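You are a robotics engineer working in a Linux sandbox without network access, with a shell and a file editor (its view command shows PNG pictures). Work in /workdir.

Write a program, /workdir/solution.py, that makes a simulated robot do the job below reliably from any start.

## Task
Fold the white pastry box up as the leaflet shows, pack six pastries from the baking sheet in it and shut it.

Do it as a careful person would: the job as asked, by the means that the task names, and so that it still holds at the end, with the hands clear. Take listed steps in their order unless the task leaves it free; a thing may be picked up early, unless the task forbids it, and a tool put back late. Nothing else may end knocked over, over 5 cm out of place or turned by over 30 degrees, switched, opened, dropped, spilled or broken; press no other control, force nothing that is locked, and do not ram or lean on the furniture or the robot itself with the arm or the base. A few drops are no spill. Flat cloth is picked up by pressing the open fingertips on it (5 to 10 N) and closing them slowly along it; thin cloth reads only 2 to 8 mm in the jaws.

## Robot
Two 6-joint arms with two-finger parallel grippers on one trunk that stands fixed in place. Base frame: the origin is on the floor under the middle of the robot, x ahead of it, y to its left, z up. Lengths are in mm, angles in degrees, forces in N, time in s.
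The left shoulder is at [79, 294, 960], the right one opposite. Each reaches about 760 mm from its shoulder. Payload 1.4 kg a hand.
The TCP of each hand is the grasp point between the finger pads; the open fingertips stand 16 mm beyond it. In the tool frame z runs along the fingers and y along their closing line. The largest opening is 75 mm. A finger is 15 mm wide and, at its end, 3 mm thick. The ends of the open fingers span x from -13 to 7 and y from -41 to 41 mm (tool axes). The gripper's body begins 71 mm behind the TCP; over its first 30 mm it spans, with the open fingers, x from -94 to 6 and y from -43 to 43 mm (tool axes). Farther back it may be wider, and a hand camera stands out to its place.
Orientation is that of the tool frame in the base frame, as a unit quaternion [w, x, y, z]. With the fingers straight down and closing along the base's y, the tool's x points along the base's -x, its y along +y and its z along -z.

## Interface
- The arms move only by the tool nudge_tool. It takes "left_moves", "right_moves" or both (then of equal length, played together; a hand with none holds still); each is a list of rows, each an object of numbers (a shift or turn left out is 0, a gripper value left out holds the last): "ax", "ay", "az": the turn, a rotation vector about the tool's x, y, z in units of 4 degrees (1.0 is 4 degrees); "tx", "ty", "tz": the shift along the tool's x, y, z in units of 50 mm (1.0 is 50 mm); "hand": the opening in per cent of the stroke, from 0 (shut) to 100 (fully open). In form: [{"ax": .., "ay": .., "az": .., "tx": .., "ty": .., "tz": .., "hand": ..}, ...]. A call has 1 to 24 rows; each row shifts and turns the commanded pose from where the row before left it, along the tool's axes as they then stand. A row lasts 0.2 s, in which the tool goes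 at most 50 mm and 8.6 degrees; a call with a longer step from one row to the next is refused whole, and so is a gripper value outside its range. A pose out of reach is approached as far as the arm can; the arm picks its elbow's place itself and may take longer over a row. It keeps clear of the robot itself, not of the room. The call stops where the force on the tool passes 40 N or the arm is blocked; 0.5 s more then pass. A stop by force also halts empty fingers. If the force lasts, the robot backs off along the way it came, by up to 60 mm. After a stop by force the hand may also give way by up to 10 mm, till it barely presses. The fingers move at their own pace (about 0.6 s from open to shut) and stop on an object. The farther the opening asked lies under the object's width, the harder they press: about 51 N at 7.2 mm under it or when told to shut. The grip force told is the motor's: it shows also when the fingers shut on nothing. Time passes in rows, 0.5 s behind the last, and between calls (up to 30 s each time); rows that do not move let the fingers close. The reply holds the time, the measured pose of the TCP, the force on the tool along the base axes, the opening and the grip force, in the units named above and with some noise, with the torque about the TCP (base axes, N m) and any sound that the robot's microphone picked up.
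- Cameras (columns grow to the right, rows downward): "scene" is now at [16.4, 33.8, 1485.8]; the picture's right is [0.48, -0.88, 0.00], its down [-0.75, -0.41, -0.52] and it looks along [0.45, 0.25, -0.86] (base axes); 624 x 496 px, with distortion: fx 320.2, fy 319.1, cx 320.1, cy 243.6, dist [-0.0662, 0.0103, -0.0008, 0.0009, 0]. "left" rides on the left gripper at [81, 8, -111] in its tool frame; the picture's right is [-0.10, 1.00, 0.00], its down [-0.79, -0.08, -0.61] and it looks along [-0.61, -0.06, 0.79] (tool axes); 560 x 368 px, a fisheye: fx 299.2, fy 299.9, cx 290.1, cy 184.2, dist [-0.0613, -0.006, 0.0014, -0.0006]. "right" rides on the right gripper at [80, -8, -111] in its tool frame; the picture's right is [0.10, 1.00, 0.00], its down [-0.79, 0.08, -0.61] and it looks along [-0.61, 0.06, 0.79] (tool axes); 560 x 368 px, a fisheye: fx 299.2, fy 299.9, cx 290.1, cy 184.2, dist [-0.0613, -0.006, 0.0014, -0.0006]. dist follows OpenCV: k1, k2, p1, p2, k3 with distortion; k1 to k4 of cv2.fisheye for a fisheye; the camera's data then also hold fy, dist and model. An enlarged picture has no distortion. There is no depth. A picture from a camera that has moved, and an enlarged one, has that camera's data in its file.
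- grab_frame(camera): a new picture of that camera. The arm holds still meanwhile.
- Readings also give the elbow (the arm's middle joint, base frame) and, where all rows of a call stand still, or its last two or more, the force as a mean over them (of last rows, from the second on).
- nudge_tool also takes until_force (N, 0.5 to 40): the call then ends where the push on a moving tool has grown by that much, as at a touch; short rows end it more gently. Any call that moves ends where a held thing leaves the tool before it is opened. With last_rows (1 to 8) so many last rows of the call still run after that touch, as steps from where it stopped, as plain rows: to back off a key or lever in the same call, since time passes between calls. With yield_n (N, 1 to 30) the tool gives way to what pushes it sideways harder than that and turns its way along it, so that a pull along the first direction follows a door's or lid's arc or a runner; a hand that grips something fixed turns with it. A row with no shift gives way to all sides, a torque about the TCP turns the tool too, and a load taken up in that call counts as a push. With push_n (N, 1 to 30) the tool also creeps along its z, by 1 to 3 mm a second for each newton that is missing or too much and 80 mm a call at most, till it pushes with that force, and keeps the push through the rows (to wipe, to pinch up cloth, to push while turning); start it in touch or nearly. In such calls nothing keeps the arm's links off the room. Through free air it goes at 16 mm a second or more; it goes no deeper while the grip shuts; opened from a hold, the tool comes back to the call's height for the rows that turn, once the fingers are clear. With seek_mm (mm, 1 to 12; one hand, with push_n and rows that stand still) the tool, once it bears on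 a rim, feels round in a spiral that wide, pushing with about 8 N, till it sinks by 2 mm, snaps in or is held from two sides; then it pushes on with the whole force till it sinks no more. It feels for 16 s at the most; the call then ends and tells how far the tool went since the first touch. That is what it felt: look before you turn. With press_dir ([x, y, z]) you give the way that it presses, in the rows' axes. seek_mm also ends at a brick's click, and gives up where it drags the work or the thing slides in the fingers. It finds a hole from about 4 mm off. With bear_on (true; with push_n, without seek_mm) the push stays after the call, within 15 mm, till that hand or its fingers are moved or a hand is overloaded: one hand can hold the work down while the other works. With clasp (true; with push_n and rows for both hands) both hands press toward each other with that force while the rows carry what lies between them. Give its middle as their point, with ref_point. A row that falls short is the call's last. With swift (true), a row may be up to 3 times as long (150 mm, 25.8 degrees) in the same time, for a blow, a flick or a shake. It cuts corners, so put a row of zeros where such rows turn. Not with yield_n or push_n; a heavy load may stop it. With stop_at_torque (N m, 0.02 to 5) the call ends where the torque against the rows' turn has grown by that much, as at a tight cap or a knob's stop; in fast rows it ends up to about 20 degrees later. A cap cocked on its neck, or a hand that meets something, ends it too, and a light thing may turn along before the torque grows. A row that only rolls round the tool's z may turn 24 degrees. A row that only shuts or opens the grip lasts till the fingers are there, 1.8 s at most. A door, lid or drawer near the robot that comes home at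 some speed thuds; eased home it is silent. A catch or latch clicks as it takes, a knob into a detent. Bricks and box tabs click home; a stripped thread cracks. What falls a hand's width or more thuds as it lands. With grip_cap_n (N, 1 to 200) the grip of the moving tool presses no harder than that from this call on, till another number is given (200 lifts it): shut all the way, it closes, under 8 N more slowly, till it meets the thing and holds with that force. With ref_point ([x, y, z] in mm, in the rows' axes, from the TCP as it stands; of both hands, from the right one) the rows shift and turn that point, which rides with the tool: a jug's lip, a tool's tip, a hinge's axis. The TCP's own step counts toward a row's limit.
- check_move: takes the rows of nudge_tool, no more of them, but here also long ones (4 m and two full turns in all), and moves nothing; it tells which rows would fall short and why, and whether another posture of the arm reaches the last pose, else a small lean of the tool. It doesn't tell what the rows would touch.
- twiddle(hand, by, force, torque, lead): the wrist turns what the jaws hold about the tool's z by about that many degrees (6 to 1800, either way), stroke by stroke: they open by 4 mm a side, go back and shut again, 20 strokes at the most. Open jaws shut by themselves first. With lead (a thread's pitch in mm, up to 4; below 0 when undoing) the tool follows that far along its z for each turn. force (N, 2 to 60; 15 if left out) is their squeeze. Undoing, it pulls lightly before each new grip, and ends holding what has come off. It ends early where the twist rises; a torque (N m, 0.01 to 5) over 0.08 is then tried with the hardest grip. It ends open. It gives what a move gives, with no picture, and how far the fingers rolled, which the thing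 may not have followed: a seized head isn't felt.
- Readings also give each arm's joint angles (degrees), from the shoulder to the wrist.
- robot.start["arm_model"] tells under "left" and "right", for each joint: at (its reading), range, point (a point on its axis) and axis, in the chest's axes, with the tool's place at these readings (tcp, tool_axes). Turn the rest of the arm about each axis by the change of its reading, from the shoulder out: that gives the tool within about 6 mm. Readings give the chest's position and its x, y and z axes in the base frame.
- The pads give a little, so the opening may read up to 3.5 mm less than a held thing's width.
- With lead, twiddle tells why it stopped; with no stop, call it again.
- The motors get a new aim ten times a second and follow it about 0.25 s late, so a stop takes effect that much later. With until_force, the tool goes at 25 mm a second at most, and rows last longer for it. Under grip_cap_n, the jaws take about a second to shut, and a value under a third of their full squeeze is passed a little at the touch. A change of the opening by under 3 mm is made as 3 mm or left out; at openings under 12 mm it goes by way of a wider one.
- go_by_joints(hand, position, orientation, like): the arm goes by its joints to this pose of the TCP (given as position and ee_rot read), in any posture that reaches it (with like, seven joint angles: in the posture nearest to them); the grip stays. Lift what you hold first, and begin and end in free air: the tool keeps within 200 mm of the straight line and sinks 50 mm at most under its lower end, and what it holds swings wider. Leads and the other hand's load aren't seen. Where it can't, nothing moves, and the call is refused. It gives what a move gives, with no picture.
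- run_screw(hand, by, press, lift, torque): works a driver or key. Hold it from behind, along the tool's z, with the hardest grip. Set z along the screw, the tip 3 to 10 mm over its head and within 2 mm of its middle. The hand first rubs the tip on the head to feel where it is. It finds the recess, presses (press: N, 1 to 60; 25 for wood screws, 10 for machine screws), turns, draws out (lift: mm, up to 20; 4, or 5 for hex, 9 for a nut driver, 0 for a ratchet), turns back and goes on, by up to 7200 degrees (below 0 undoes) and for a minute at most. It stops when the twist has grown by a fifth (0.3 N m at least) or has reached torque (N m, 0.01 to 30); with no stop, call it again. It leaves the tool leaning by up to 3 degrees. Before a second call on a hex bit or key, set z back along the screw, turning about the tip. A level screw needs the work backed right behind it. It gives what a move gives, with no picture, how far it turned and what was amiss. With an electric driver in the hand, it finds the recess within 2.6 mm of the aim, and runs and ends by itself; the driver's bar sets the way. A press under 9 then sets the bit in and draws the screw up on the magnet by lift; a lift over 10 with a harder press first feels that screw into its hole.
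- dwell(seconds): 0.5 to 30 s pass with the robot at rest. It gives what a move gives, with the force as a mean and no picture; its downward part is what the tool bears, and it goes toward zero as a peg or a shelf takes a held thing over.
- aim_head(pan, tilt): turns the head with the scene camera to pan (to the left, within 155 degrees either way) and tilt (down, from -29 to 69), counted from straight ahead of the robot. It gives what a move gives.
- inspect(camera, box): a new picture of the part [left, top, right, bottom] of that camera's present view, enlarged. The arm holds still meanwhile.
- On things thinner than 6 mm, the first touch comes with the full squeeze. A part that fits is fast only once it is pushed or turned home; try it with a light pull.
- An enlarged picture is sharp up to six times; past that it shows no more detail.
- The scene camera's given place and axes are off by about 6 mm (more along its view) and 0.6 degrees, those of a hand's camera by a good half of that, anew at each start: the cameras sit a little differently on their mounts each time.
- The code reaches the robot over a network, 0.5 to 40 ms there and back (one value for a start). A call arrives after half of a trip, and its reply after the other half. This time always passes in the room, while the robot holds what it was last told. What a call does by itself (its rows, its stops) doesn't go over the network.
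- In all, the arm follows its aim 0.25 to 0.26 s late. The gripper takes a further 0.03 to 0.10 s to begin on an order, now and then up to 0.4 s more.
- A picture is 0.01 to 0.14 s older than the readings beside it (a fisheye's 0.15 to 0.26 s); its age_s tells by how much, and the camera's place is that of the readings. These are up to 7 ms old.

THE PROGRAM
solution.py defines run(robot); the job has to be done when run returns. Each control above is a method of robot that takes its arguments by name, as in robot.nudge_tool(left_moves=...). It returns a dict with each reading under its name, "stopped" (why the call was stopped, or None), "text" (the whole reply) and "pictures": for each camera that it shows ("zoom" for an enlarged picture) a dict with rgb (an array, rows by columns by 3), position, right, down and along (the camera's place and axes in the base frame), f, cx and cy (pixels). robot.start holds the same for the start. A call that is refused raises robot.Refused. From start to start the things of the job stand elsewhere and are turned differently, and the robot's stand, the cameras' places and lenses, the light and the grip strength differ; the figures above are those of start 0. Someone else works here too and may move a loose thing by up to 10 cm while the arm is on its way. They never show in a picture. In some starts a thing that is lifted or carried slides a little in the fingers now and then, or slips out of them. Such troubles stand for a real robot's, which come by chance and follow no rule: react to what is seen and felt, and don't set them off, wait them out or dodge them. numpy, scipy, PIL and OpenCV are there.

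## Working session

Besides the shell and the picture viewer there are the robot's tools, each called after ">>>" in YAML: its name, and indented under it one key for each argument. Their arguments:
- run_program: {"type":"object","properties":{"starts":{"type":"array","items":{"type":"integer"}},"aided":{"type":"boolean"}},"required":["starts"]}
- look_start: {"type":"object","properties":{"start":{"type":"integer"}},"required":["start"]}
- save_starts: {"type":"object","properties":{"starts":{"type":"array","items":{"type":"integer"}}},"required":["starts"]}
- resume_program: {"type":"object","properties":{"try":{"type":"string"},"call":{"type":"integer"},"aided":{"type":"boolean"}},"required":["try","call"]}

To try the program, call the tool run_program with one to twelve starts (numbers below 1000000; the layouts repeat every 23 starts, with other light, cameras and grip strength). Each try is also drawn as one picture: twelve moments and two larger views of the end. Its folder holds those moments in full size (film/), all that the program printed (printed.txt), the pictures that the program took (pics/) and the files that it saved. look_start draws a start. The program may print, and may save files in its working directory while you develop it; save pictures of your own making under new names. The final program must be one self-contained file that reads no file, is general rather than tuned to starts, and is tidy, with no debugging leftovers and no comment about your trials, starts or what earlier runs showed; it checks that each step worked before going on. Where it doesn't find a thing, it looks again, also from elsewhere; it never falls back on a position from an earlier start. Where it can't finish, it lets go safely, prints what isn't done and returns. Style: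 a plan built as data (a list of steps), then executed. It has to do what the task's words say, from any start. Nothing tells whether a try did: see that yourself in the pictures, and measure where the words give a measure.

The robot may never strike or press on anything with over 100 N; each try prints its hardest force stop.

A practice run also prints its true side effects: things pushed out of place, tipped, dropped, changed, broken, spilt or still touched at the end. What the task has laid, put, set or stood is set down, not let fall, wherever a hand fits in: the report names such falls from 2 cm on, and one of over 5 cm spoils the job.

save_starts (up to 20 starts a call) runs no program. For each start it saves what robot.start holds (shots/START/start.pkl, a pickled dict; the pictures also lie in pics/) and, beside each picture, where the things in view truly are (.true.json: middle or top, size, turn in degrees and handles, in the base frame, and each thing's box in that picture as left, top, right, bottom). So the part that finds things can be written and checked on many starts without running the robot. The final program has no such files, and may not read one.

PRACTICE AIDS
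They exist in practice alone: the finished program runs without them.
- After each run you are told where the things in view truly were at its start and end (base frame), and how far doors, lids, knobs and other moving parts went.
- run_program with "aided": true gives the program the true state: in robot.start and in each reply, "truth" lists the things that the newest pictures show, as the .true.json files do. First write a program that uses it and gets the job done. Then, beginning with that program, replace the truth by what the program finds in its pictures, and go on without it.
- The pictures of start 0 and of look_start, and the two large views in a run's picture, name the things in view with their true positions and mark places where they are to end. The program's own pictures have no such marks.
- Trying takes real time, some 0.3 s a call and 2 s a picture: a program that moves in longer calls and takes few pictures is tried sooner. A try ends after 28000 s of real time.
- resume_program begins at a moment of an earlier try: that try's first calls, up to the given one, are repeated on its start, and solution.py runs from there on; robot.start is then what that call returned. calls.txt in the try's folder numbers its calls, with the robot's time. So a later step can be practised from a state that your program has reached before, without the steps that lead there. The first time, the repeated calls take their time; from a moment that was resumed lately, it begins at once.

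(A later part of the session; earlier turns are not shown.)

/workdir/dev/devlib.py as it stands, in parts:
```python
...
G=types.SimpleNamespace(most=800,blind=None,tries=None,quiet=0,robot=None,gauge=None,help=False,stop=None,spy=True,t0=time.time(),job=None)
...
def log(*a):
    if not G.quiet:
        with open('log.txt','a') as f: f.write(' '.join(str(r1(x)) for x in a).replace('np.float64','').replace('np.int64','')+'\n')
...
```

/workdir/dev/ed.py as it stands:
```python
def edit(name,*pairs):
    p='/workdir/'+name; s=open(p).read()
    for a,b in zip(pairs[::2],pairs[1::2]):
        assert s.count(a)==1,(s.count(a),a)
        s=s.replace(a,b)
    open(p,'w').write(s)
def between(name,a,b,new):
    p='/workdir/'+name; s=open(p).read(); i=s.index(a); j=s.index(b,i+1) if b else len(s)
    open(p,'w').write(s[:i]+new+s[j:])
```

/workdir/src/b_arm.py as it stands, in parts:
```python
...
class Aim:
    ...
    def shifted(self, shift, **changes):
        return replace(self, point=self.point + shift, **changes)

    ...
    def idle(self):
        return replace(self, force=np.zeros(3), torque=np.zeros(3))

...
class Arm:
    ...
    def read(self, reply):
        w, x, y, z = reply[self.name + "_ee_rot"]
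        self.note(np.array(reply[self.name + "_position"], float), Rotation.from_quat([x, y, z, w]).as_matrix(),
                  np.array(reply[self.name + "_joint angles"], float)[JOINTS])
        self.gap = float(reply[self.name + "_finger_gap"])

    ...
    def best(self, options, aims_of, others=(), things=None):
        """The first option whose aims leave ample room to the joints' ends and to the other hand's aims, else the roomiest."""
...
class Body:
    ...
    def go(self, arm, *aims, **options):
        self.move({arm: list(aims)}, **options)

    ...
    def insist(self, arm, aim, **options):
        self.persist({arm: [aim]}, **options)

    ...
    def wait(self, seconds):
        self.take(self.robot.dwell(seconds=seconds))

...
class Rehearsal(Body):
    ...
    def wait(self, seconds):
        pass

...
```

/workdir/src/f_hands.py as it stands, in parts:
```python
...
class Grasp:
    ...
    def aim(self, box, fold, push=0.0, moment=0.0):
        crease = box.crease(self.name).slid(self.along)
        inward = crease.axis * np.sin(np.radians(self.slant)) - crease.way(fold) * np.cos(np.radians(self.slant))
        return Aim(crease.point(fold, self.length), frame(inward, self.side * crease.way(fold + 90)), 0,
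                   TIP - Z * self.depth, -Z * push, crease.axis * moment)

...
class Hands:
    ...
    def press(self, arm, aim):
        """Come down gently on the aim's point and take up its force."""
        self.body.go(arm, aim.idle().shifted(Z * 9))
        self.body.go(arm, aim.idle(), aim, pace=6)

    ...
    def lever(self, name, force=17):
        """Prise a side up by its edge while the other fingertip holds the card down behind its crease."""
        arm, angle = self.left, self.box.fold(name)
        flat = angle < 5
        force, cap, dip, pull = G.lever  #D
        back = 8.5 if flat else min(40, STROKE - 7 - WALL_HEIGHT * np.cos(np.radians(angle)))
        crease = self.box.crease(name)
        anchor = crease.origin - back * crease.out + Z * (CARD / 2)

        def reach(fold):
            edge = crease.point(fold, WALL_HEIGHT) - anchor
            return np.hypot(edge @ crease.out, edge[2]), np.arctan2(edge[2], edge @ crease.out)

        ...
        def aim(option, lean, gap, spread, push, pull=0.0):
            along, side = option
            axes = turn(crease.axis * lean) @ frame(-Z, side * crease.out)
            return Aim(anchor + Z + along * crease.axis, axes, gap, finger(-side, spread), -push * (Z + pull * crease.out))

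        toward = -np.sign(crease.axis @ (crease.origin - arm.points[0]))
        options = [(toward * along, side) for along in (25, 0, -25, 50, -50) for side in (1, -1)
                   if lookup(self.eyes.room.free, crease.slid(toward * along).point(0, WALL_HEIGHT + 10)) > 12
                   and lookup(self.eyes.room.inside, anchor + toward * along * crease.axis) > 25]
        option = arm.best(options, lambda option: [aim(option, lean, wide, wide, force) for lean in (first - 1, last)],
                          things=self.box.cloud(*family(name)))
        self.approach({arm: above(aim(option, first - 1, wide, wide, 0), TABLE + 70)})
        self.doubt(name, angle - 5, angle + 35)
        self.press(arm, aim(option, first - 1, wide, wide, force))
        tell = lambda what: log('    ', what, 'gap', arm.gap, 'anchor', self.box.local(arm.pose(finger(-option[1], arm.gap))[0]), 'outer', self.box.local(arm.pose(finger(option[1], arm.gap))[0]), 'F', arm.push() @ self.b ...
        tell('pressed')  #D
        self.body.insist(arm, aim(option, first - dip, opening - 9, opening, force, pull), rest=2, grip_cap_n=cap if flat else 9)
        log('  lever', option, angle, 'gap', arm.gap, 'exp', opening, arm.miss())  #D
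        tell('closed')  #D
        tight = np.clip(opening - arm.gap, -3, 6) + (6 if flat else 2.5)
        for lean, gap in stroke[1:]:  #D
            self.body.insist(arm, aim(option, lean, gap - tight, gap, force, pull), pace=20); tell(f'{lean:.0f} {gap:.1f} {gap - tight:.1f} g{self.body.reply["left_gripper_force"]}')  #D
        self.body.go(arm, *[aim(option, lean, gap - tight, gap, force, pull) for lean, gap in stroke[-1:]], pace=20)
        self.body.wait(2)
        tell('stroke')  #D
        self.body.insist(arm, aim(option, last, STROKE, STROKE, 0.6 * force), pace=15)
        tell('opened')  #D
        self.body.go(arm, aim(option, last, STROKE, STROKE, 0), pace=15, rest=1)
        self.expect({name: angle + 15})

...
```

```bash
cd /workdir; W=220 dev/lg 074_19 0 2 | sed 's/rs?=0//; s/bw=-*0//'
```

```text
== 1 prise a side up (call 46)
 pose [397. 213.1 -26.2] here margin 15.0 of 1
SHORT ["left hand out of reach, approached as far as the arm can: row 9 (row 9: the arm would meet the robot's body; short by 5.0 mm and 1.0 degrees)"]
 pressed gap 60.3 anchor [-98.2 22.8 3.7] outer [-158.4 23.5 0.6] F [ 0.8 1. -20.7] box [-0.1 -0.1 -0.1]  ls=0 
 lever ((25.0), -1) 0.0 gap 47.3 exp 51.6 [-6.4 -0.1 0.2]
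 closed gap 47.3 anchor [-100.8 22.1 3.8] outer [-148.1 22.7 0.9] F [ 5.8 1. -22.8] box [-3. -0.5 -0.2]  ls=0 
 1 51.5 41.2 g14.9 gap 46.7 anchor [-101.4 22.2 4.1] outer [-148.1 22.8 6. ] F [ 4.9 0.7 -20.1] box [-2.8 -0.3 0. ]  ls=7 
 5 51.3 41.0 g13.6 gap 46.4 anchor [-101.4 22.3 4.2] outer [-147.5 22.8 9.7] F [ 4.8 0.6 -19.4] box [-2.6 -0.2 0.1]  ls=11 
 9 51.1 40.8 g0.1 gap 41.5 anchor [-98.6 22.4 4.8] outer [-139.5 22.5 11.8] F [ 4.4 0.5 -17.9] box [4.1 0.8 0.6]  ls=0 
 14 50.8 40.5 g0.1 gap 41.2 anchor [-98.6 22.1 4.7] outer [-138.6 22.3 14.5] F [ 4.3 0.5 -17.1] box [4.1 0.8 0.6]  ls=0 
 18 50.4 40.1 g0.1 gap 41.2 anchor [-96.3 22.1 4.9] outer [-135.6 22.2 17.2] F [ 4.2 0.5 -17. ] box [6.3 1. 0.6]  ls=0 
 22 50.0 39.7 g0.0 gap 41.2 anchor [-95.4 21.9 5.7] outer [-133.8 22. 20.7] F [ 4.1 0.6 -17.5] box [7.3 1.3 0.6]  ls=0 
 26 49.6 39.3 g0.0 gap 39.4 anchor [-91.4 22.5 5.7] outer [-127.1 22.6 22.6] F [ 4.1 0.7 -17.7] box [11.2 1.5 0.8]  ls=0 
 31 49.1 38.8 g0.2 gap 39.4 anchor [-90.4 22.2 6. ] outer [-124.9 22.3 25.1] F [ 3.8 0.9 -17.7] box [12. 1.9 0.8]  ls=0 
 stroke gap 39.4 anchor [-89.6 22.5 6.3] outer [-124.1 22.6 25.2] F [ 3.7 0.9 -17.8] box [12.6 1.8 0.6]  ls=0 
 opened gap 74.8 anchor [-88.1 24.6 6.2] outer [-153.4 24.3 42.6] F [ -0.8 0.5 -11.5] box [12.8 2. 0.8]  ls=0 
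[79 97s] q323/328 [409.5 209.5 -25.4] ls=1 | err [-0.1 0.1 -0. ] 
NOT DONE prise a side up
end 97s real 54s
```

```bash
cd /workdir; python3 - <<'E'
exec(open('/workdir/dev/ed.py').read())
edit('src/f_hands.py',"force, cap, dip, pull = G.lever  #D","force, cap, dip, pull, extra = G.lever  #D",
"+ (6 if flat else 2.5)","+ (6 if flat else 2.5) + extra",
"aim(option, first - dip, opening - 9, opening,","aim(option, first - dip, opening - 9 - extra, opening,",
"option = arm.best(options, lambda option: [aim(option, lean, wide, wide, force) for lean in (first - 1, last)],","option = arm.best(options, lambda option: [aim(option, lean, wide, wide, 17) for lean in (first - 1, last)],",
"        for lean, gap in stroke[1:]:  #D\n","        for lean, gap in stroke[1:]:  #D\n            force = min(force, 17 + max(0, 26 - lean) * 0.7)  #D\n")
E
dev/mkr 070_19 1 'G.stop=2; G.tries=1; G.lever=(26,22,1.5,0.2,5)'
```

```text
built
== 1 prise a side up (call 46)
```

>>> resume_program:
  try: "070_start19"
  call: 46
  aided: true

```text
start 19: the program ran to its end; ended at 97 s after 34 calls; force stops 0; side effects: none; picture: runs/075_start19/film.png
truly, at the start (base frame, mm): white pastry box middle [400.0, 205.0, 741.0], turned -28.0 degrees; pastry middle [442.0, -367.0, 753.0], turned 158.0 degrees; white pastry box inside top [401.0, 206.0, 743.0], turned -28.0 degrees; pastry middle [338.0, -251.0, 753.0], turned 85.0 degrees; pastry middle [500.0, -315.0, 753.0], turned 16.0 degrees; pastry middle [396.0, -199.0, 753.0], turned -8.0 degrees; pastry middle [448.0, -257.0, 753.0], turned 108.0 degrees; pastry middle [390.0, -309.0, 753.0], turned -14.0 degrees; white pastry box inner wall middle [331.0, 74.0, 741.0], turned to 0.0 degrees (shut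 90.0, open 0.0); white pastry box wall top middle [343.0, 96.0, 741.0], turned to -0.0 degrees (shut 90.0, open 0.0); baking sheet middle [419.0, -283.0, 744.0], turned 132.0 degrees; white pastry box front wall middle [354.0, 118.0, 741.0], turned to -0.0 degrees (shut 90.0, open 0.0); white pastry box left front ear middle [245.0, 173.0, 741.0], turned to -0.0 degrees (shut 90.0, open 0.0); white pastry box right front ear middle [462.0, 59.0, 741.0], turned to -0.0 degrees (shut 90.0, open 0.0); white pastry box left side middle [291.0, 262.0, 741.0], turned to 0.0 degrees (shut 90.0, open 0.0); white pastry box right side middle [509.0, 147.0, 741.0], turned to 0.0 degrees (shut 90.0, open 0.0)
truly, at the end (base frame, mm): white pastry box middle [472.0, 159.0, 742.0], turned -30.0 degrees; pastry middle [442.0, -367.0, 753.0], turned 158.0 degrees; white pastry box inside top [473.0, 160.0, 743.0], turned -30.0 degrees; pastry middle [338.0, -251.0, 753.0], turned 85.0 degrees; pastry middle [500.0, -315.0, 753.0], turned 16.0 degrees; pastry middle [396.0, -199.0, 753.0], turned -8.0 degrees; pastry middle [448.0, -257.0, 753.0], turned 108.0 degrees; pastry middle [390.0, -309.0, 753.0], turned -14.0 degrees; white pastry box left lid wing middle [472.0, 384.0, 742.0], turned to 0.0 degrees (shut 90.0, open 0.0); white pastry box left back ear middle [415.0, 305.0, 742.0], turned to 0.0 degrees (shut 90.0, open 0.0); baking sheet middle [419.0, -283.0, 744.0], turned 132.0 degrees; white pastry box left side middle [365.0, 221.0, 742.0], turned to 0.0 degrees (shut 90.0, open 0.0); white pastry box lid middle [568.0, 324.0, 742.0], turned to -0.0 degrees (shut 90.0, open 0.0); white pastry box lid flap middle [613.0, 401.0, 741.0], turned to 0.0 degrees (shut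 90.0, open 0.0); white pastry box back wall middle [521.0, 244.0, 742.0], turned to -0.0 degrees (shut 90.0, open 0.0); red t-shirt middle [661.0, 608.0, 778.0], its own corners (two of the hem, then the upper outer ends) [[661.0, 534.0, 741.0], [647.0, 607.0, 741.0], [754.0, 661.0, 741.0], [576.0, 558.0, 741.0]], the middle of its top edge [670.0, 686.0, 747.0], 19% lying open
truly, parts that move: white pastry box inner wall turns from 90 (shut) to 0 (open) degrees: 0 at the start, 0 to 0 on the way, 0 at the end; white pastry box wall top turns from 90 (shut) to 0 (open) degrees: -0 at the start, -0 to -0 on the way, 0 at the end; white pastry box front wall turns from 90 (shut) to 0 (open) degrees: -0 at the start, -0 to -0 on the way, 0 at the end; white pastry box left front ear turns from 90 (shut) to 0 (open) degrees: -0 at the start, -0 to 0.1 on the way, 0.1 at the end; white pastry box right front ear turns from 90 (shut) to 0 (open) degrees: -0 at the start, -0 to -0 on the way, -0 at the end; white pastry box left side turns from 90 (shut) to 0 (open) degrees: 0 at the start, 0 to 0.9 on the way, 0 at the end; white pastry box right side turns from 90 (shut) to 0 (open) degrees: 0 at the start, 0 to 0 on the way, 0 at the end; white pastry box left lid wing turns from 90 (shut) to 0 (open) degrees: 0 at the start, 0 to 0 on the way, 0 at the end
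Not done: prise a side up
```

```bash
cd /workdir; W=220 dev/lg 075_19 0 2 | sed 's/rs?=0//; s/bw=-*0//'
```

```text
== 1 prise a side up (call 46)
 pose [397. 213.1 -26.2] here margin 15.0 of 1
SHORT ["left hand out of reach, approached as far as the arm can: row 9 (row 9: the arm would meet the robot's body; short by 9.0 mm and 2.0 degrees)"]
 pressed gap 60.3 anchor [-95.8 24.9 5.3] outer [-156. 25.5 1.6] F [ 0.5 1. -30. ] box [-0.1 -0.1 -0.1]  ls=0 
 lever ((25.0), -1) 0.0 gap 47.3 exp 51.6 [-1.7 -0.8 1.5]
 closed gap 47.3 anchor [-96.4 23.5 5.2] outer [-143.6 24. 2.1] F [ 6.3 0.9 -31.1] box [-0.8 -0.3 0.1]  ls=0 
 1 51.5 36.2 g2.5 gap 39.4 anchor [-78. 20.2 5.5] outer [-117.4 21.1 3.7] F [ 4.3 0.1 -24.2] box [26.3 -3.1 -0.1]  ls=1 
 5 51.3 36.0 g0.0 gap 36.2 anchor [-61.5 19.4 5.6] outer [-97.7 20.7 4.1] F [ 3.2 -0. -20.8] box [44.5 -7.4 -2.1]  ls=-0 
 9 51.1 35.8 g0.3 gap 36.2 anchor [-41.9 20.4 6.2] outer [-78. 21.9 4.6] F [ 2.3 0.2 -18.6] box [64.9 -7.5 -2.3]  ls=-0 
 14 50.8 35.5 g0.2 gap 36.2 anchor [-25.7 21. 6.3] outer [-61.9 22.8 5.2] F [ 2. 0.5 -18.3] box [79.8 -7.8 -2.7]  ls=-0 
 18 50.4 35.1 g0.1 gap 36.2 anchor [-12.2 24.5 8.1] outer [-48.4 26.3 8. ] F [ 1. 0.9 -17.6] box [84.1 -8.2 -2.5]  ls=-0 
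 22 50.0 34.7 g0.0 gap 36.2 anchor [-5.5 27.3 7.8] outer [-41.7 29.2 9.5] F [ -0.3 1. -16.7] box [84.1 -8.2 -2.5]  ls=-0 
 26 49.6 34.3 g0.0 gap 33.3 anchor [-5.7 29.6 7.1] outer [-38.8 30.8 11.1] F [ -1.1 1.3 -16.4] box [84.2 -7.9 -2.6]  ls=0 
 31 49.1 33.8 g0.2 gap 33.1 anchor [-5.4 30.3 6.9] outer [-37.9 31.4 13. ] F [ -1. 2. -18.6] box [84.2 -7.9 -2.6]  ls=0 
 stroke gap 33.1 anchor [-5. 30.3 6.9] outer [-37.5 31.4 13. ] F [ -1. 2. -18.6] box [84.2 -7.9 -2.6]  ls=0 
 opened gap 75.1 anchor [-42.6 30.8 10.1] outer [-113.2 31.6 35.5] F [ -3.9 1.3 -14.7] box [84.8 -7.3 -2.5]  ls=0 
ASTRAY left False [-0.5 4.1 1.5 2.2 -2.7 -0.8]
[80 96s] q333/348 [469.7 169.3 -28.7] ls=0 | err [-0.1 0.3 -0.2] 
NOT DONE prise a side up
end 96s real 61s
```

```bash
cd /workdir; python3 - <<'E'
exec(open('/workdir/dev/ed.py').read())
edit('src/f_hands.py',"force, cap, dip, pull, extra = G.lever  #D","force, cap, dip, pull, extra, pace = G.lever  #D")
between('src/f_hands.py',"        for lean, gap in stroke[1:]:  #D\n","        self.body.wait(2)\n        tell('stroke')",
"""        self.body.go(arm, *[aim(option, lean, gap - tight, gap, force, pull) for lean, gap in stroke[1::2] + stroke[-1:]], pace=pace)
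""")
edit('src/f_hands.py',"tell = lambda what: log('    ', what, 'gap', arm.gap,","tell = lambda what: log('    ', what, self.body.reply['left_gripper_force'], 'gap', arm.gap,")
E
dev/mkr 070_19 1 'G.stop=2; G.tries=1; G.lever=(17,9,1,0.2,0,10)'
```

```text
built
== 1 prise a side up (call 46)
```

>>> resume_program:
  try: "070_start19"
  call: 46
  aided: true

```text
start 19: the program ran to its end; ended at 92 s after 17 calls; force stops 0; side effects: none; picture: runs/076_start19/film.png
truly, at the start (base frame, mm): white pastry box middle [400.0, 205.0, 741.0], turned -28.0 degrees; pastry middle [442.0, -367.0, 753.0], turned 158.0 degrees; white pastry box inside top [401.0, 206.0, 743.0], turned -28.0 degrees; pastry middle [338.0, -251.0, 753.0], turned 85.0 degrees; pastry middle [500.0, -315.0, 753.0], turned 16.0 degrees; pastry middle [396.0, -199.0, 753.0], turned -8.0 degrees; pastry middle [448.0, -257.0, 753.0], turned 108.0 degrees; pastry middle [390.0, -309.0, 753.0], turned -14.0 degrees; white pastry box inner wall middle [331.0, 74.0, 741.0], turned to 0.0 degrees (shut 90.0, open 0.0); white pastry box wall top middle [343.0, 96.0, 741.0], turned to -0.0 degrees (shut 90.0, open 0.0); baking sheet middle [419.0, -283.0, 744.0], turned 132.0 degrees; white pastry box front wall middle [354.0, 118.0, 741.0], turned to -0.0 degrees (shut 90.0, open 0.0); white pastry box left front ear middle [245.0, 173.0, 741.0], turned to -0.0 degrees (shut 90.0, open 0.0); white pastry box right front ear middle [462.0, 59.0, 741.0], turned to -0.0 degrees (shut 90.0, open 0.0); white pastry box left side middle [291.0, 262.0, 741.0], turned to 0.0 degrees (shut 90.0, open 0.0); white pastry box right side middle [509.0, 147.0, 741.0],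 turned to 0.0 degrees (shut 90.0, open 0.0)
truly, at the end (base frame, mm): white pastry box middle [403.0, 204.0, 742.0], turned -28.0 degrees; pastry middle [442.0, -367.0, 753.0], turned 158.0 degrees; white pastry box inside top [404.0, 205.0, 743.0], turned -28.0 degrees; pastry middle [338.0, -251.0, 753.0], turned 85.0 degrees; pastry middle [500.0, -315.0, 753.0], turned 16.0 degrees; pastry middle [396.0, -199.0, 753.0], turned -8.0 degrees; pastry middle [448.0, -257.0, 753.0], turned 108.0 degrees; pastry middle [390.0, -309.0, 753.0], turned -14.0 degrees; white pastry box left lid wing middle [393.0, 428.0, 742.0], turned to 0.0 degrees (shut 90.0, open 0.0); white pastry box left back ear middle [340.0, 347.0, 745.0], turned to 0.0 degrees (shut 90.0, open 0.0); white pastry box lid middle [492.0, 373.0, 742.0], turned to 0.0 degrees (shut 90.0, open 0.0); white pastry box lid flap middle [533.0, 452.0, 741.0], turned to 0.0 degrees (shut 90.0, open 0.0); white pastry box left side middle [294.0, 261.0, 745.0], turned to 8.3 degrees (shut 90.0, open 0.0); white pastry box back wall middle [449.0, 291.0, 742.0], turned to -0.0 degrees (shut 90.0, open 0.0); baking sheet middle [419.0, -283.0, 744.0], turned 132.0 degrees; white pastry box left front ear middle [247.0, 172.0, 745.0], turned to 0.0 degrees (shut 90.0, open 0.0)
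truly, parts that move: white pastry box inner wall turns from 90 (shut) to 0 (open) degrees: 0 at the start, 0 to 0 on the way, 0 at the end; white pastry box wall top turns from 90 (shut) to 0 (open) degrees: -0 at the start, -0 to -0 on the way, -0 at the end; white pastry box front wall turns from 90 (shut) to 0 (open) degrees: -0 at the start, -0 to -0 on the way, 0 at the end; white pastry box left front ear turns from 90 (shut) to 0 (open) degrees: -0 at the start, -0 to -0 on the way, 0 at the end; white pastry box right front ear turns from 90 (shut) to 0 (open) degrees: -0 at the start, -0 to -0 on the way, -0 at the end; white pastry box left side turns from 90 (shut) to 0 (open) degrees: 0 at the start, 0 to 8.3 on the way, 8.3 at the end; white pastry box right side turns from 90 (shut) to 0 (open) degrees: 0 at the start, 0 to 0 on the way, 0 at the end; white pastry box left lid wing turns from 90 (shut) to 0 (open) degrees: 0 at the start, 0 to 0 on the way, 0 at the end
Not done: prise a side up
```

```bash
cd /workdir; W=220 dev/lg 076_19 0 2 | sed 's/rs?=0//; s/bw=-*0//'
```

```text
== 1 prise a side up (call 46)
 pose [397. 213.1 -26.2] here margin 15.0 of 1
SHORT ["left hand out of reach, approached as far as the arm can: row 9 (row 9: the arm would meet the robot's body; short by 5.0 mm and 1.0 degrees)"]
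 pressed 0.0 gap 60.6 anchor [-99.6 22.8 3.3] outer [-160.2 23.2 0.5] F [ 0.9 1. -20.5] box [-0.1 -0.1 -0.1]  ls=0 
 lever ((25.0), -1) 0.0 gap 47.6 exp 51.6 [-4. -0.9 0.3]
 closed 22.5 gap 47.6 anchor [-98.2 22.4 4. ] outer [-145.7 22.4 1.4] F [ 4.4 0.9 -20.5] box [-1.1 -0.4 -0.2]  ls=0 
 stroke 0.0 gap 39.4 anchor [-95.7 22.1 6.3] outer [-129.5 22. 26.4] F [ 3.5 0.7 -17.6] box [2.8 0.4 0.1]  ls=8 
 opened 0.1 gap 74.5 anchor [-95. 24. 6.4] outer [-159.2 24.1 44.4] F [ -0.2 0.5 -11. ] box [2.8 0.4 0.1]  ls=8 
[63 92s] q314/319 [399.7 212.2 -26.2] ls=7 | err [-0. -0. -0.1] 
NOT DONE prise a side up
end 92s real 41s
```

```bash
cd /workdir; python3 - <<'E'
exec(open('/workdir/dev/ed.py').read())
edit('src/f_hands.py',"""        self.body.go(arm, *[aim(option, lean, gap - tight, gap, force, pull) for lean, gap in stroke[1::2] + stroke[-1:]], pace=pace)
""","""        for lean, gap in stroke[1:]:  #D
            self.body.insist(arm, aim(option, lean, gap - tight, gap, force, pull), pace=pace); tell(f'{lean:.0f} {gap:.1f} {gap - tight:.1f}')  #D
""")
E
dev/mkr 070_19 1 'G.stop=2; G.tries=2; G.lever=(17,9,1,0.2,0,10)'
```

```text
built
== 1 prise a side up (call 46)
```

>>> resume_program:
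  try: "070_start19"
  call: 46
  aided: true

```text
start 19: the program ran to its end; ended at 125 s after 64 calls; force stops 0; side effects: none; picture: runs/077_start19/film.png
truly, at the start (base frame, mm): white pastry box middle [400.0, 205.0, 741.0], turned -28.0 degrees; pastry middle [442.0, -367.0, 753.0], turned 158.0 degrees; white pastry box inside top [401.0, 206.0, 743.0], turned -28.0 degrees; pastry middle [338.0, -251.0, 753.0], turned 85.0 degrees; pastry middle [500.0, -315.0, 753.0], turned 16.0 degrees; pastry middle [396.0, -199.0, 753.0], turned -8.0 degrees; pastry middle [448.0, -257.0, 753.0], turned 108.0 degrees; pastry middle [390.0, -309.0, 753.0], turned -14.0 degrees; white pastry box inner wall middle [331.0, 74.0, 741.0], turned to 0.0 degrees (shut 90.0, open 0.0); white pastry box wall top middle [343.0, 96.0, 741.0], turned to -0.0 degrees (shut 90.0, open 0.0); baking sheet middle [419.0, -283.0, 744.0], turned 132.0 degrees; white pastry box front wall middle [354.0, 118.0, 741.0], turned to -0.0 degrees (shut 90.0, open 0.0); white pastry box left front ear middle [245.0, 173.0, 741.0], turned to -0.0 degrees (shut 90.0, open 0.0); white pastry box right front ear middle [462.0, 59.0, 741.0], turned to -0.0 degrees (shut 90.0, open 0.0); white pastry box left side middle [291.0, 262.0, 741.0], turned to 0.0 degrees (shut 90.0, open 0.0); white pastry box right side middle [509.0, 147.0, 741.0], turned to 0.0 degrees (shut 90.0, open 0.0)
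truly, at the end (base frame, mm): white pastry box middle [428.0, 190.0, 742.0], turned -28.0 degrees; pastry middle [442.0, -367.0, 753.0], turned 158.0 degrees; white pastry box inside top [429.0, 191.0, 743.0], turned -28.0 degrees; pastry middle [338.0, -251.0, 753.0], turned 85.0 degrees; pastry middle [500.0, -315.0, 753.0], turned 16.0 degrees; pastry middle [396.0, -199.0, 753.0], turned -8.0 degrees; pastry middle [448.0, -257.0, 753.0], turned 108.0 degrees; pastry middle [390.0, -309.0, 753.0], turned -14.0 degrees; white pastry box left lid wing middle [418.0, 414.0, 742.0], turned to 0.0 degrees (shut 90.0, open 0.0); white pastry box left back ear middle [365.0, 333.0, 742.0], turned to 0.3 degrees (shut 90.0, open 0.0); white pastry box lid middle [517.0, 359.0, 742.0], turned to -0.0 degrees (shut 90.0, open 0.0); white pastry box left side middle [319.0, 247.0, 742.0], turned to 2.2 degrees (shut 90.0, open 0.0); white pastry box lid flap middle [558.0, 438.0, 741.0], turned to 0.0 degrees (shut 90.0, open 0.0); baking sheet middle [419.0, -283.0, 744.0], turned 132.0 degrees; white pastry box back wall middle [474.0, 277.0, 742.0], turned to -0.0 degrees (shut 90.0, open 0.0); red t-shirt middle [661.0, 608.0, 778.0], its own corners (two of the hem, then the upper outer ends) [[661.0, 534.0, 741.0], [647.0, 607.0, 741.0], [754.0, 661.0, 741.0], [576.0, 558.0, 741.0]], the middle of its top edge [670.0, 686.0, 747.0], 19% lying open
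truly, parts that move: white pastry box inner wall turns from 90 (shut) to 0 (open) degrees: 0 at the start, 0 to 0 on the way, 0 at the end; white pastry box wall top turns from 90 (shut) to 0 (open) degrees: -0 at the start, -0 to -0 on the way, -0 at the end; white pastry box front wall turns from 90 (shut) to 0 (open) degrees: -0 at the start, -0 to 0.1 on the way, 0 at the end; white pastry box left front ear turns from 90 (shut) to 0 (open) degrees: -0 at the start, -0 to -0 on the way, 0 at the end; white pastry box right front ear turns from 90 (shut) to 0 (open) degrees: -0 at the start, -0 to -0 on the way, -0 at the end; white pastry box left side turns from 90 (shut) to 0 (open) degrees: 0 at the start, 0 to 14.6 on the way, 2.2 at the end; white pastry box right side turns from 90 (shut) to 0 (open) degrees: 0 at the start, 0 to 0 on the way, 0 at the end; white pastry box left lid wing turns from 90 (shut) to 0 (open) degrees: 0 at the start, 0 to 0 on the way, 0 at the end
Not done: prise a side up
```

```bash
cd /workdir; W=220 dev/lg 077_19 0 2 | sed 's/rs?=0//; s/bw=-*0//'
```

```text
== 1 prise a side up (call 46)
 pose [397. 213.1 -26.2] here margin 15.0 of 1
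SHORT ["left hand out of reach, approached as far as the arm can: row 9 (row 9: the arm would meet the robot's body; short by 5.0 mm and 1.0 degrees)"]
 pressed 0.0 gap 60.3 anchor [-98.8 23.6 3.7] outer [-159. 24.2 0.6] F [ 0.8 0.9 -20.3] box [-0.1 -0.1 -0.1]  ls=0 
 lever ((25.0), -1) 0.0 gap 47.0 exp 51.6 [-3.8 -0.6 0.5]
 closed 12.6 gap 47.0 anchor [-98.4 22.7 4.2] outer [-145.4 22.8 1.6] F [ 4.4 0.7 -21.1] box [-1.1 -0.4 -0.2]  ls=0 
 1 51.5 40.9 11.6 gap 47.0 anchor [-98.8 22.9 4.3] outer [-145.8 23.1 5.8] F [ 3.8 0.5 -19.3] box [-0.8 -0.3 0.1]  ls=6 
 5 51.3 40.7 10.6 gap 46.7 anchor [-98.7 23. 4.3] outer [-145.2 23. 9. ] F [ 3.6 0.4 -18.2] box [-0.5 -0.2 0. ]  ls=10 
 9 51.1 40.5 9.3 gap 46.4 anchor [-99.3 23.1 4.7] outer [-145. 23.2 12.8] F [ 3.6 0.4 -17.8] box [-0.5 -0.2 0. ]  ls=15 
 14 50.8 40.2 0.1 gap 44.4 anchor [-97.9 22.6 5. ] outer [-141.1 22.8 15.6] F [ 3.4 0.5 -17.5] box [ 1.9 -0.1 0.1]  ls=3 
 18 50.4 39.8 0.1 gap 40.6 anchor [-97.6 22.6 5. ] outer [-136.2 22.6 17.5] F [ 3.4 0.3 -17.3] box [2.4 0.2 0.1]  ls=3 
 22 50.0 39.4 0.0 gap 40.6 anchor [-97.4 22.3 5.6] outer [-135.1 22.3 20.8] F [ 3.4 0.5 -17.2] box [2.4 0.2 0.1]  ls=3 
 26 49.6 39.0 0.0 gap 40.3 anchor [-97.8 22.1 5.7] outer [-133.9 22.1 23.6] F [ 3.4 0.5 -17.1] box [2.4 0.2 0.1]  ls=3 
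 31 49.1 38.5 0.2 gap 38.6 anchor [-96.1 22.3 6.1] outer [-129.4 22.3 25.6] F [ 3.4 0.6 -17.1] box [4. 0.2 0. ]  ls=3 
 stroke 0.0 gap 38.6 anchor [-95.9 22.4 6.1] outer [-129.3 22.4 25.5] F [ 3.4 0.6 -17.1] box [ 4.1 -0. 0.1]  ls=3 
 opened 0.1 gap 74.5 anchor [-95.4 24.4 6. ] outer [-159.5 23.5 43.9] F [ -0.1 0.2 -10.6] box [4.4 0.2 0.3]  ls=3 
[78 96s] q324/328 [401.2 211.8 -26. ] ls=3 | err [0.2 0.6 0.2] 
 pose [401.2 211.8 -26. ] here margin 15.0 of 1
 pressed 0.1 gap 59.7 anchor [-86.9 25.9 8.4] outer [-146.3 27.4 3.1] F [ 1. 1.1 -22.4] box [ 0.2 -0.5 -0.1]  ls=-0 
 lever ((25.0), -1) 2.7 gap 41.8 exp 51.4 [-1.5 3.7 1.8]
 closed 0.9 gap 41.8 anchor [-100.7 27.7 5.4] outer [-142.5 28.2 3.7] F [ 5.1 0.7 -22. ] box [1.5 0. 0.3]  ls=-0 
 1 51.3 39.3 0.1 gap 38.6 anchor [-103.3 27.8 4.2] outer [-141.9 27.8 5.3] F [ 3.5 -0.4 -17. ] box [1.9 0.3 0.4]  ls=1 
 5 51.1 39.1 0.1 gap 38.6 anchor [-103.2 26.6 4.3] outer [-141.6 26.4 8.2] F [ 3.5 -0.4 -16.5] box [1.9 0.3 0.4]  ls=1 
 9 50.8 38.8 0.0 gap 38.3 anchor [-103.7 26.1 4.2] outer [-141.4 26. 10.8] F [ 3.4 -0.5 -16. ] box [1.9 0.3 0.4]  ls=1 
 14 50.5 38.5 0.1 gap 38.3 anchor [-103.7 25.4 4.7] outer [-140.9 25.5 14. ] F [ 3.6 -0.1 -15.7] box [1.9 0.3 0.4]  ls=1 
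 18 50.1 38.1 0.1 gap 38.0 anchor [-103.9 25.5 4.8] outer [-140. 25.4 16.8] F [ 3.8 -0.3 -15.5] box [ 2.1 -0.2 0.3]  ls=1 
 22 49.7 37.7 0.1 gap 38.3 anchor [-88. 25.3 5. ] outer [-124.1 25.4 18. ] F [ 3.1 0.4 -16.5] box [17.7 -0.3 0.3]  ls=2 
 26 49.2 37.2 0.1 gap 38.0 anchor [-81.9 25.3 5.1] outer [-116.9 25.4 19.9] F [ 2.7 0.6 -17.3] box [23.7 -0.5 0.2]  ls=2 
 31 48.7 36.7 0.0 gap 38.0 anchor [-78.1 26. 5.4] outer [-112.1 26.1 22.3] F [ 2.4 0.8 -17.8] box [27.5 -0.9 0.1]  ls=2 
 stroke 0.1 gap 38.0 anchor [-77.5 25.9 5.6] outer [-111.6 26.1 22.3] F [ 2.3 0.9 -17.9] box [28.1 -0.8 0.2]  ls=2 
 opened 0.0 gap 74.8 anchor [-77.1 26.1 6.2] outer [-143.8 25.9 40. ] F [ -1.6 0.6 -12.1] box [28.1 -0.8 0.2]  ls=2 
[110 125s] q336/348 [425.7 199. -26. ] ls=2 | err [0.4 0.1 0.2] 
NOT DONE prise a side up
end 125s real 104s
```

```bash
cd /workdir; python3 - <<'E'
exec(open('/workdir/dev/ed.py').read())
edit('src/f_hands.py',"""        self.press(arm, aim(option, first - 1, wide, wide, force))
        tell = """,
"""        tell = """,
"""        tell('pressed')  #D
""","""        goal = aim(option, first - 1, wide, wide, force)  #D
        self.body.go(arm, goal.idle().shifted(Z * 9)); tell('hover')  #D
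        self.body.go(arm, goal.idle().shifted(Z * 4), pace=6); tell('low')  #D
        self.body.go(arm, goal.idle(), pace=6); tell('touch')  #D
        self.body.go(arm, replace(goal, force=goal.force / 3), pace=6); tell('third')  #D
        self.body.go(arm, goal, pace=6)  #D
        tell('pressed')  #D
""","""        for lean, gap in stroke[1:]:  #D
            self.body.insist(arm, aim(option, lean, gap - tight, gap, force, pull), pace=pace); tell(f'{lean:.0f} {gap:.1f} {gap - tight:.1f}')  #D
""","""        self.body.go(arm, *[aim(option, lean, gap - tight, gap, force, pull) for lean, gap in stroke[1::2] + stroke[-1:]], pace=pace)
""")
E
dev/mkr 070_19 1 'G.stop=2; G.tries=3; G.lever=(17,9,1,0.2,0,10)'
```

```text
built
== 1 prise a side up (call 46)
```

>>> resume_program:
  try: "070_start19"
  call: 46
  aided: true

```text
start 19: the program ran to its end; ended at 150 s after 72 calls; force stops 0; side effects: none; picture: runs/078_start19/film.png
truly, at the start (base frame, mm): white pastry box middle [400.0, 205.0, 741.0], turned -28.0 degrees; pastry middle [442.0, -367.0, 753.0], turned 158.0 degrees; white pastry box inside top [401.0, 206.0, 743.0], turned -28.0 degrees; pastry middle [338.0, -251.0, 753.0], turned 85.0 degrees; pastry middle [500.0, -315.0, 753.0], turned 16.0 degrees; pastry middle [396.0, -199.0, 753.0], turned -8.0 degrees; pastry middle [448.0, -257.0, 753.0], turned 108.0 degrees; pastry middle [390.0, -309.0, 753.0], turned -14.0 degrees; white pastry box inner wall middle [331.0, 74.0, 741.0], turned to 0.0 degrees (shut 90.0, open 0.0); white pastry box wall top middle [343.0, 96.0, 741.0], turned to -0.0 degrees (shut 90.0, open 0.0); baking sheet middle [419.0, -283.0, 744.0], turned 132.0 degrees; white pastry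 box front wall middle [354.0, 118.0, 741.0], turned to -0.0 degrees (shut 90.0, open 0.0); white pastry box left front ear middle [245.0, 173.0, 741.0], turned to -0.0 degrees (shut 90.0, open 0.0); white pastry box right front ear middle [462.0, 59.0, 741.0], turned to -0.0 degrees (shut 90.0, open 0.0); white pastry box left side middle [291.0, 262.0, 741.0], turned to 0.0 degrees (shut 90.0, open 0.0); white pastry box right side middle [509.0, 147.0, 741.0], turned to 0.0 degrees (shut 90.0, open 0.0)
truly, at the end (base frame, mm): white pastry box middle [407.0, 205.0, 742.0], turned -25.0 degrees; pastry middle [442.0, -367.0, 753.0], turned 158.0 degrees; white pastry box inside top [408.0, 207.0, 743.0], turned -25.0 degrees; pastry middle [338.0, -251.0, 753.0], turned 85.0 degrees; pastry middle [500.0, -315.0, 753.0], turned 16.0 degrees; pastry middle [396.0, -199.0, 753.0], turned -8.0 degrees; pastry middle [448.0, -257.0, 753.0], turned 108.0 degrees; pastry middle [390.0, -309.0, 753.0], turned -14.0 degrees; white pastry box left lid wing middle [387.0, 429.0, 742.0], turned to 0.4 degrees (shut 90.0, open 0.0); white pastry box left back ear middle [338.0, 346.0, 744.0], turned to 0.4 degrees (shut 90.0, open 0.0); white pastry box lid middle [489.0, 378.0, 742.0], turned to -0.0 degrees (shut 90.0, open 0.0); white pastry box lid flap middle [526.0, 458.0, 741.0], turned to 0.0 degrees (shut 90.0, open 0.0); white pastry box left side middle [296.0, 258.0, 744.0], turned to 6.4 degrees (shut 90.0, open 0.0); white pastry box back wall middle [449.0, 294.0, 742.0], turned to -0.0 degrees (shut 90.0, open 0.0); baking sheet middle [419.0, -283.0, 744.0], turned 132.0 degrees; white pastry box right lid wing middle [592.0, 332.0, 742.0], turned to 0.0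 degrees (shut 90.0, open 0.0)
truly, parts that move: white pastry box inner wall turns from 90 (shut) to 0 (open) degrees: 0 at the start, 0 to 0 on the way, 0 at the end; white pastry box wall top turns from 90 (shut) to 0 (open) degrees: -0 at the start, -0 to -0 on the way, -0 at the end; white pastry box front wall turns from 90 (shut) to 0 (open) degrees: -0 at the start, -0 to 0.1 on the way, 0.1 at the end; white pastry box left front ear turns from 90 (shut) to 0 (open) degrees: -0 at the start, -0 to -0 on the way, 0 at the end; white pastry box right front ear turns from 90 (shut) to 0 (open) degrees: -0 at the start, -0 to -0 on the way, -0 at the end; white pastry box left side turns from 90 (shut) to 0 (open) degrees: 0 at the start, 0 to 9.2 on the way, 6.4 at the end; white pastry box right side turns from 90 (shut) to 0 (open) degrees: 0 at the start, 0 to 0 on the way, 0 at the end; white pastry box left lid wing turns from 90 (shut) to 0 (open) degrees: 0 at the start, 0 to 0.4 on the way, 0.4 at the end
Not done: prise a side up
```

```bash
cd /workdir; W=220 dev/lg 078_19 0 2 | sed 's/rs?=0//; s/bw=-*0//'
```

```text
== 1 prise a side up (call 46)
 pose [397. 213.1 -26.2] here margin 15.0 of 1
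 hover 0.0 gap 60.6 anchor [-97.6 24. 13.5] outer [-158.1 24.2 9.3] F [ 0.7 0.7 -3.1] box [-0.1 -0.1 -0.1]  ls=0 
 low 0.0 gap 60.6 anchor [-97.2 23.7 7.3] outer [-157.7 24.2 3.2] F [ 0.2 0.2 -1.2] box [-0.1 -0.1 -0.1]  ls=0 
 touch 0.0 gap 60.6 anchor [-96.6 23.6 4.9] outer [-157.1 24.1 0.8] F [ 1. 1. -4.2] box [-0.1 -0.1 -0.1]  ls=0 
 third 0.0 gap 60.6 anchor [-96.2 23.5 4.7] outer [-156.7 23.9 0.8] F [ 1. 0.9 -9.5] box [-0.1 -0.1 -0.1]  ls=0 
SHORT ["left hand out of reach, approached as far as the arm can: row 4 (row 4: the arm would meet the robot's body; short by 3.0 mm and 1.0 degrees)"]
 pressed 0.1 gap 60.3 anchor [-97.6 23.3 3.8] outer [-157.8 23.9 0.7] F [ 0.8 0.9 -20.4] box [-0.1 -0.1 -0.1]  ls=0 
 lever ((25.0), -1) 0.0 gap 46.7 exp 51.6 [-3.6 1.3 0.6]
 closed 15.3 gap 46.7 anchor [-99.3 24.6 4.3] outer [-145.9 24.8 2. ] F [ 4.6 1.1 -20.3] box [-1.1 -0.4 -0.2]  ls=0 
 stroke 0.0 gap 38.6 anchor [-98.8 22.9 6.1] outer [-132. 23.2 25.7] F [ 3.6 0.4 -16.5] box [2.8 0.4 0.1]  ls=9 
 opened 0.2 gap 74.5 anchor [-97.6 24.5 6.2] outer [-161.4 23.9 44.7] F [ 0.1 0.2 -10.5] box [2.8 0.4 0.1]  ls=9 
[70 94s] q314/319 [400.3 212.2 -26.1] ls=8 | err [0.3 0. 0.1] 
 pose [400.3 212.2 -26.1] here margin 9.3 of 1
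 hover 0.0 gap 75.1 anchor [-67.4 53.2 18.9] outer [-142.4 53.5 15.1] F [ 0.1 0.2 -3.8] box [-0.1 -0.1 0. ]  ls=9 
 low 0.1 gap 75.1 anchor [-67.7 52.9 14. ] outer [-142.7 53.3 10.5] F [ 0.4 0.5 -4.4] box [-0.1 -0.1 0. ]  ls=9 
 touch 0.0 gap 75.1 anchor [-68. 52.7 10.3] outer [-143. 53. 7.] F [ 0.7 0.7 -5.2] box [-0.1 -0.1 0. ]  ls=4 
 third 0.0 gap 74.8 anchor [-71.9 48.4 6.1] outer [-146.6 49.8 3.9] F [ 0.2 0.5 -8.3] box [-3. -0.1 0.8]  ls=2 bw=1 tilt 2
 pressed 0.0 gap 74.5 anchor [-74.4 48.6 4.7] outer [-148.9 50.2 3.2] F [ -0.1 0.4 -18.4] box [-3.3 -0.2 0.8]  ls=2 bw=1 tilt 2
 lever ((50.0), -1) 8.2 gap 60.6 exp 68.0 [-1.5 -2. 0.7]
 closed 4.8 gap 60.6 anchor [-80.3 47.7 4.5] outer [-140.9 48.8 4.2] F [ 4.1 0.7 -19.7] box [-2. -0.4 0.9]  ls=-0 
 stroke 0.2 gap 47.8 anchor [-76.2 47.7 6.7] outer [-114.1 47.5 35.8] F [ 3.2 0.7 -17.6] box [2.7 0.2 0.6]  ls=7 
 opened 0.1 gap 74.5 anchor [-75.2 49.3 6.8] outer [-134.4 48.4 52.1] F [ -0.5 0.5 -11. ] box [3.1 0.5 0.7]  ls=7 
[94 122s] q318/328 [403.2 211.4 -25.3] ls=6 | err [0.1 0.2 0.3] 
 pose [403.2 211.4 -25.3] here margin 8.4 of 1
 hover 0.1 gap 75.1 anchor [-67.6 51.8 18.9] outer [-142.6 52.1 15.4] F [ 0.5 0.5 -4.4] box [ 0.2 0. -0.1]  ls=7 
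 low 0.0 gap 75.1 anchor [-68.8 51.8 13.1] outer [-143.9 52.2 10. ] F [ 0.5 0.5 -4. ] box [ 0.2 0. -0.1]  ls=7 
 touch 0.1 gap 75.1 anchor [-68.8 52.1 9.8] outer [-143.9 52.4 6.9] F [ 0.9 0.7 -5.2] box [ 0.2 0. -0.1]  ls=4 
 third 0.0 gap 74.8 anchor [-74.4 49.7 5.9] outer [-149.2 50.7 3.9] F [ 0.2 0.6 -7.8] box [-3.1 1.6 1.4]  ls=2  tilt 2
 pressed 0.0 gap 74.5 anchor [-74.2 49.4 5.2] outer [-148.7 51. 4. ] F [ 0.2 0.6 -19. ] box [-3.1 1.6 1.4]  ls=1  tilt 1
 lever ((50.0), -1) 5.8 gap 60.9 exp 68.0 [-1.6 -1.2 0.7]
 closed 4.1 gap 60.9 anchor [-80.9 48.3 4.4] outer [-141.8 49.2 4. ] F [ 3.9 0.6 -19.3] box [-1.7 1.8 1.6]  ls=-0 
 stroke 0.2 gap 49.3 anchor [-81.4 47.6 7. ] outer [-120. 47.6 37.8] F [ 3.7 0.6 -16.8] box [-1.1 1.5 1.5]  ls=6 
 opened 0.0 gap 74.2 anchor [-80.1 49.2 6.8] outer [-137.8 48.4 53.5] F [ 0.3 0.4 -10.5] box [-1.1 1.5 1.5]  ls=6 
[118 150s] q320/334 [403.9 213.7 -23.7] ls=6 | err [0.1 0.3 0.2] 
NOT DONE prise a side up
end 150s real 125s
```

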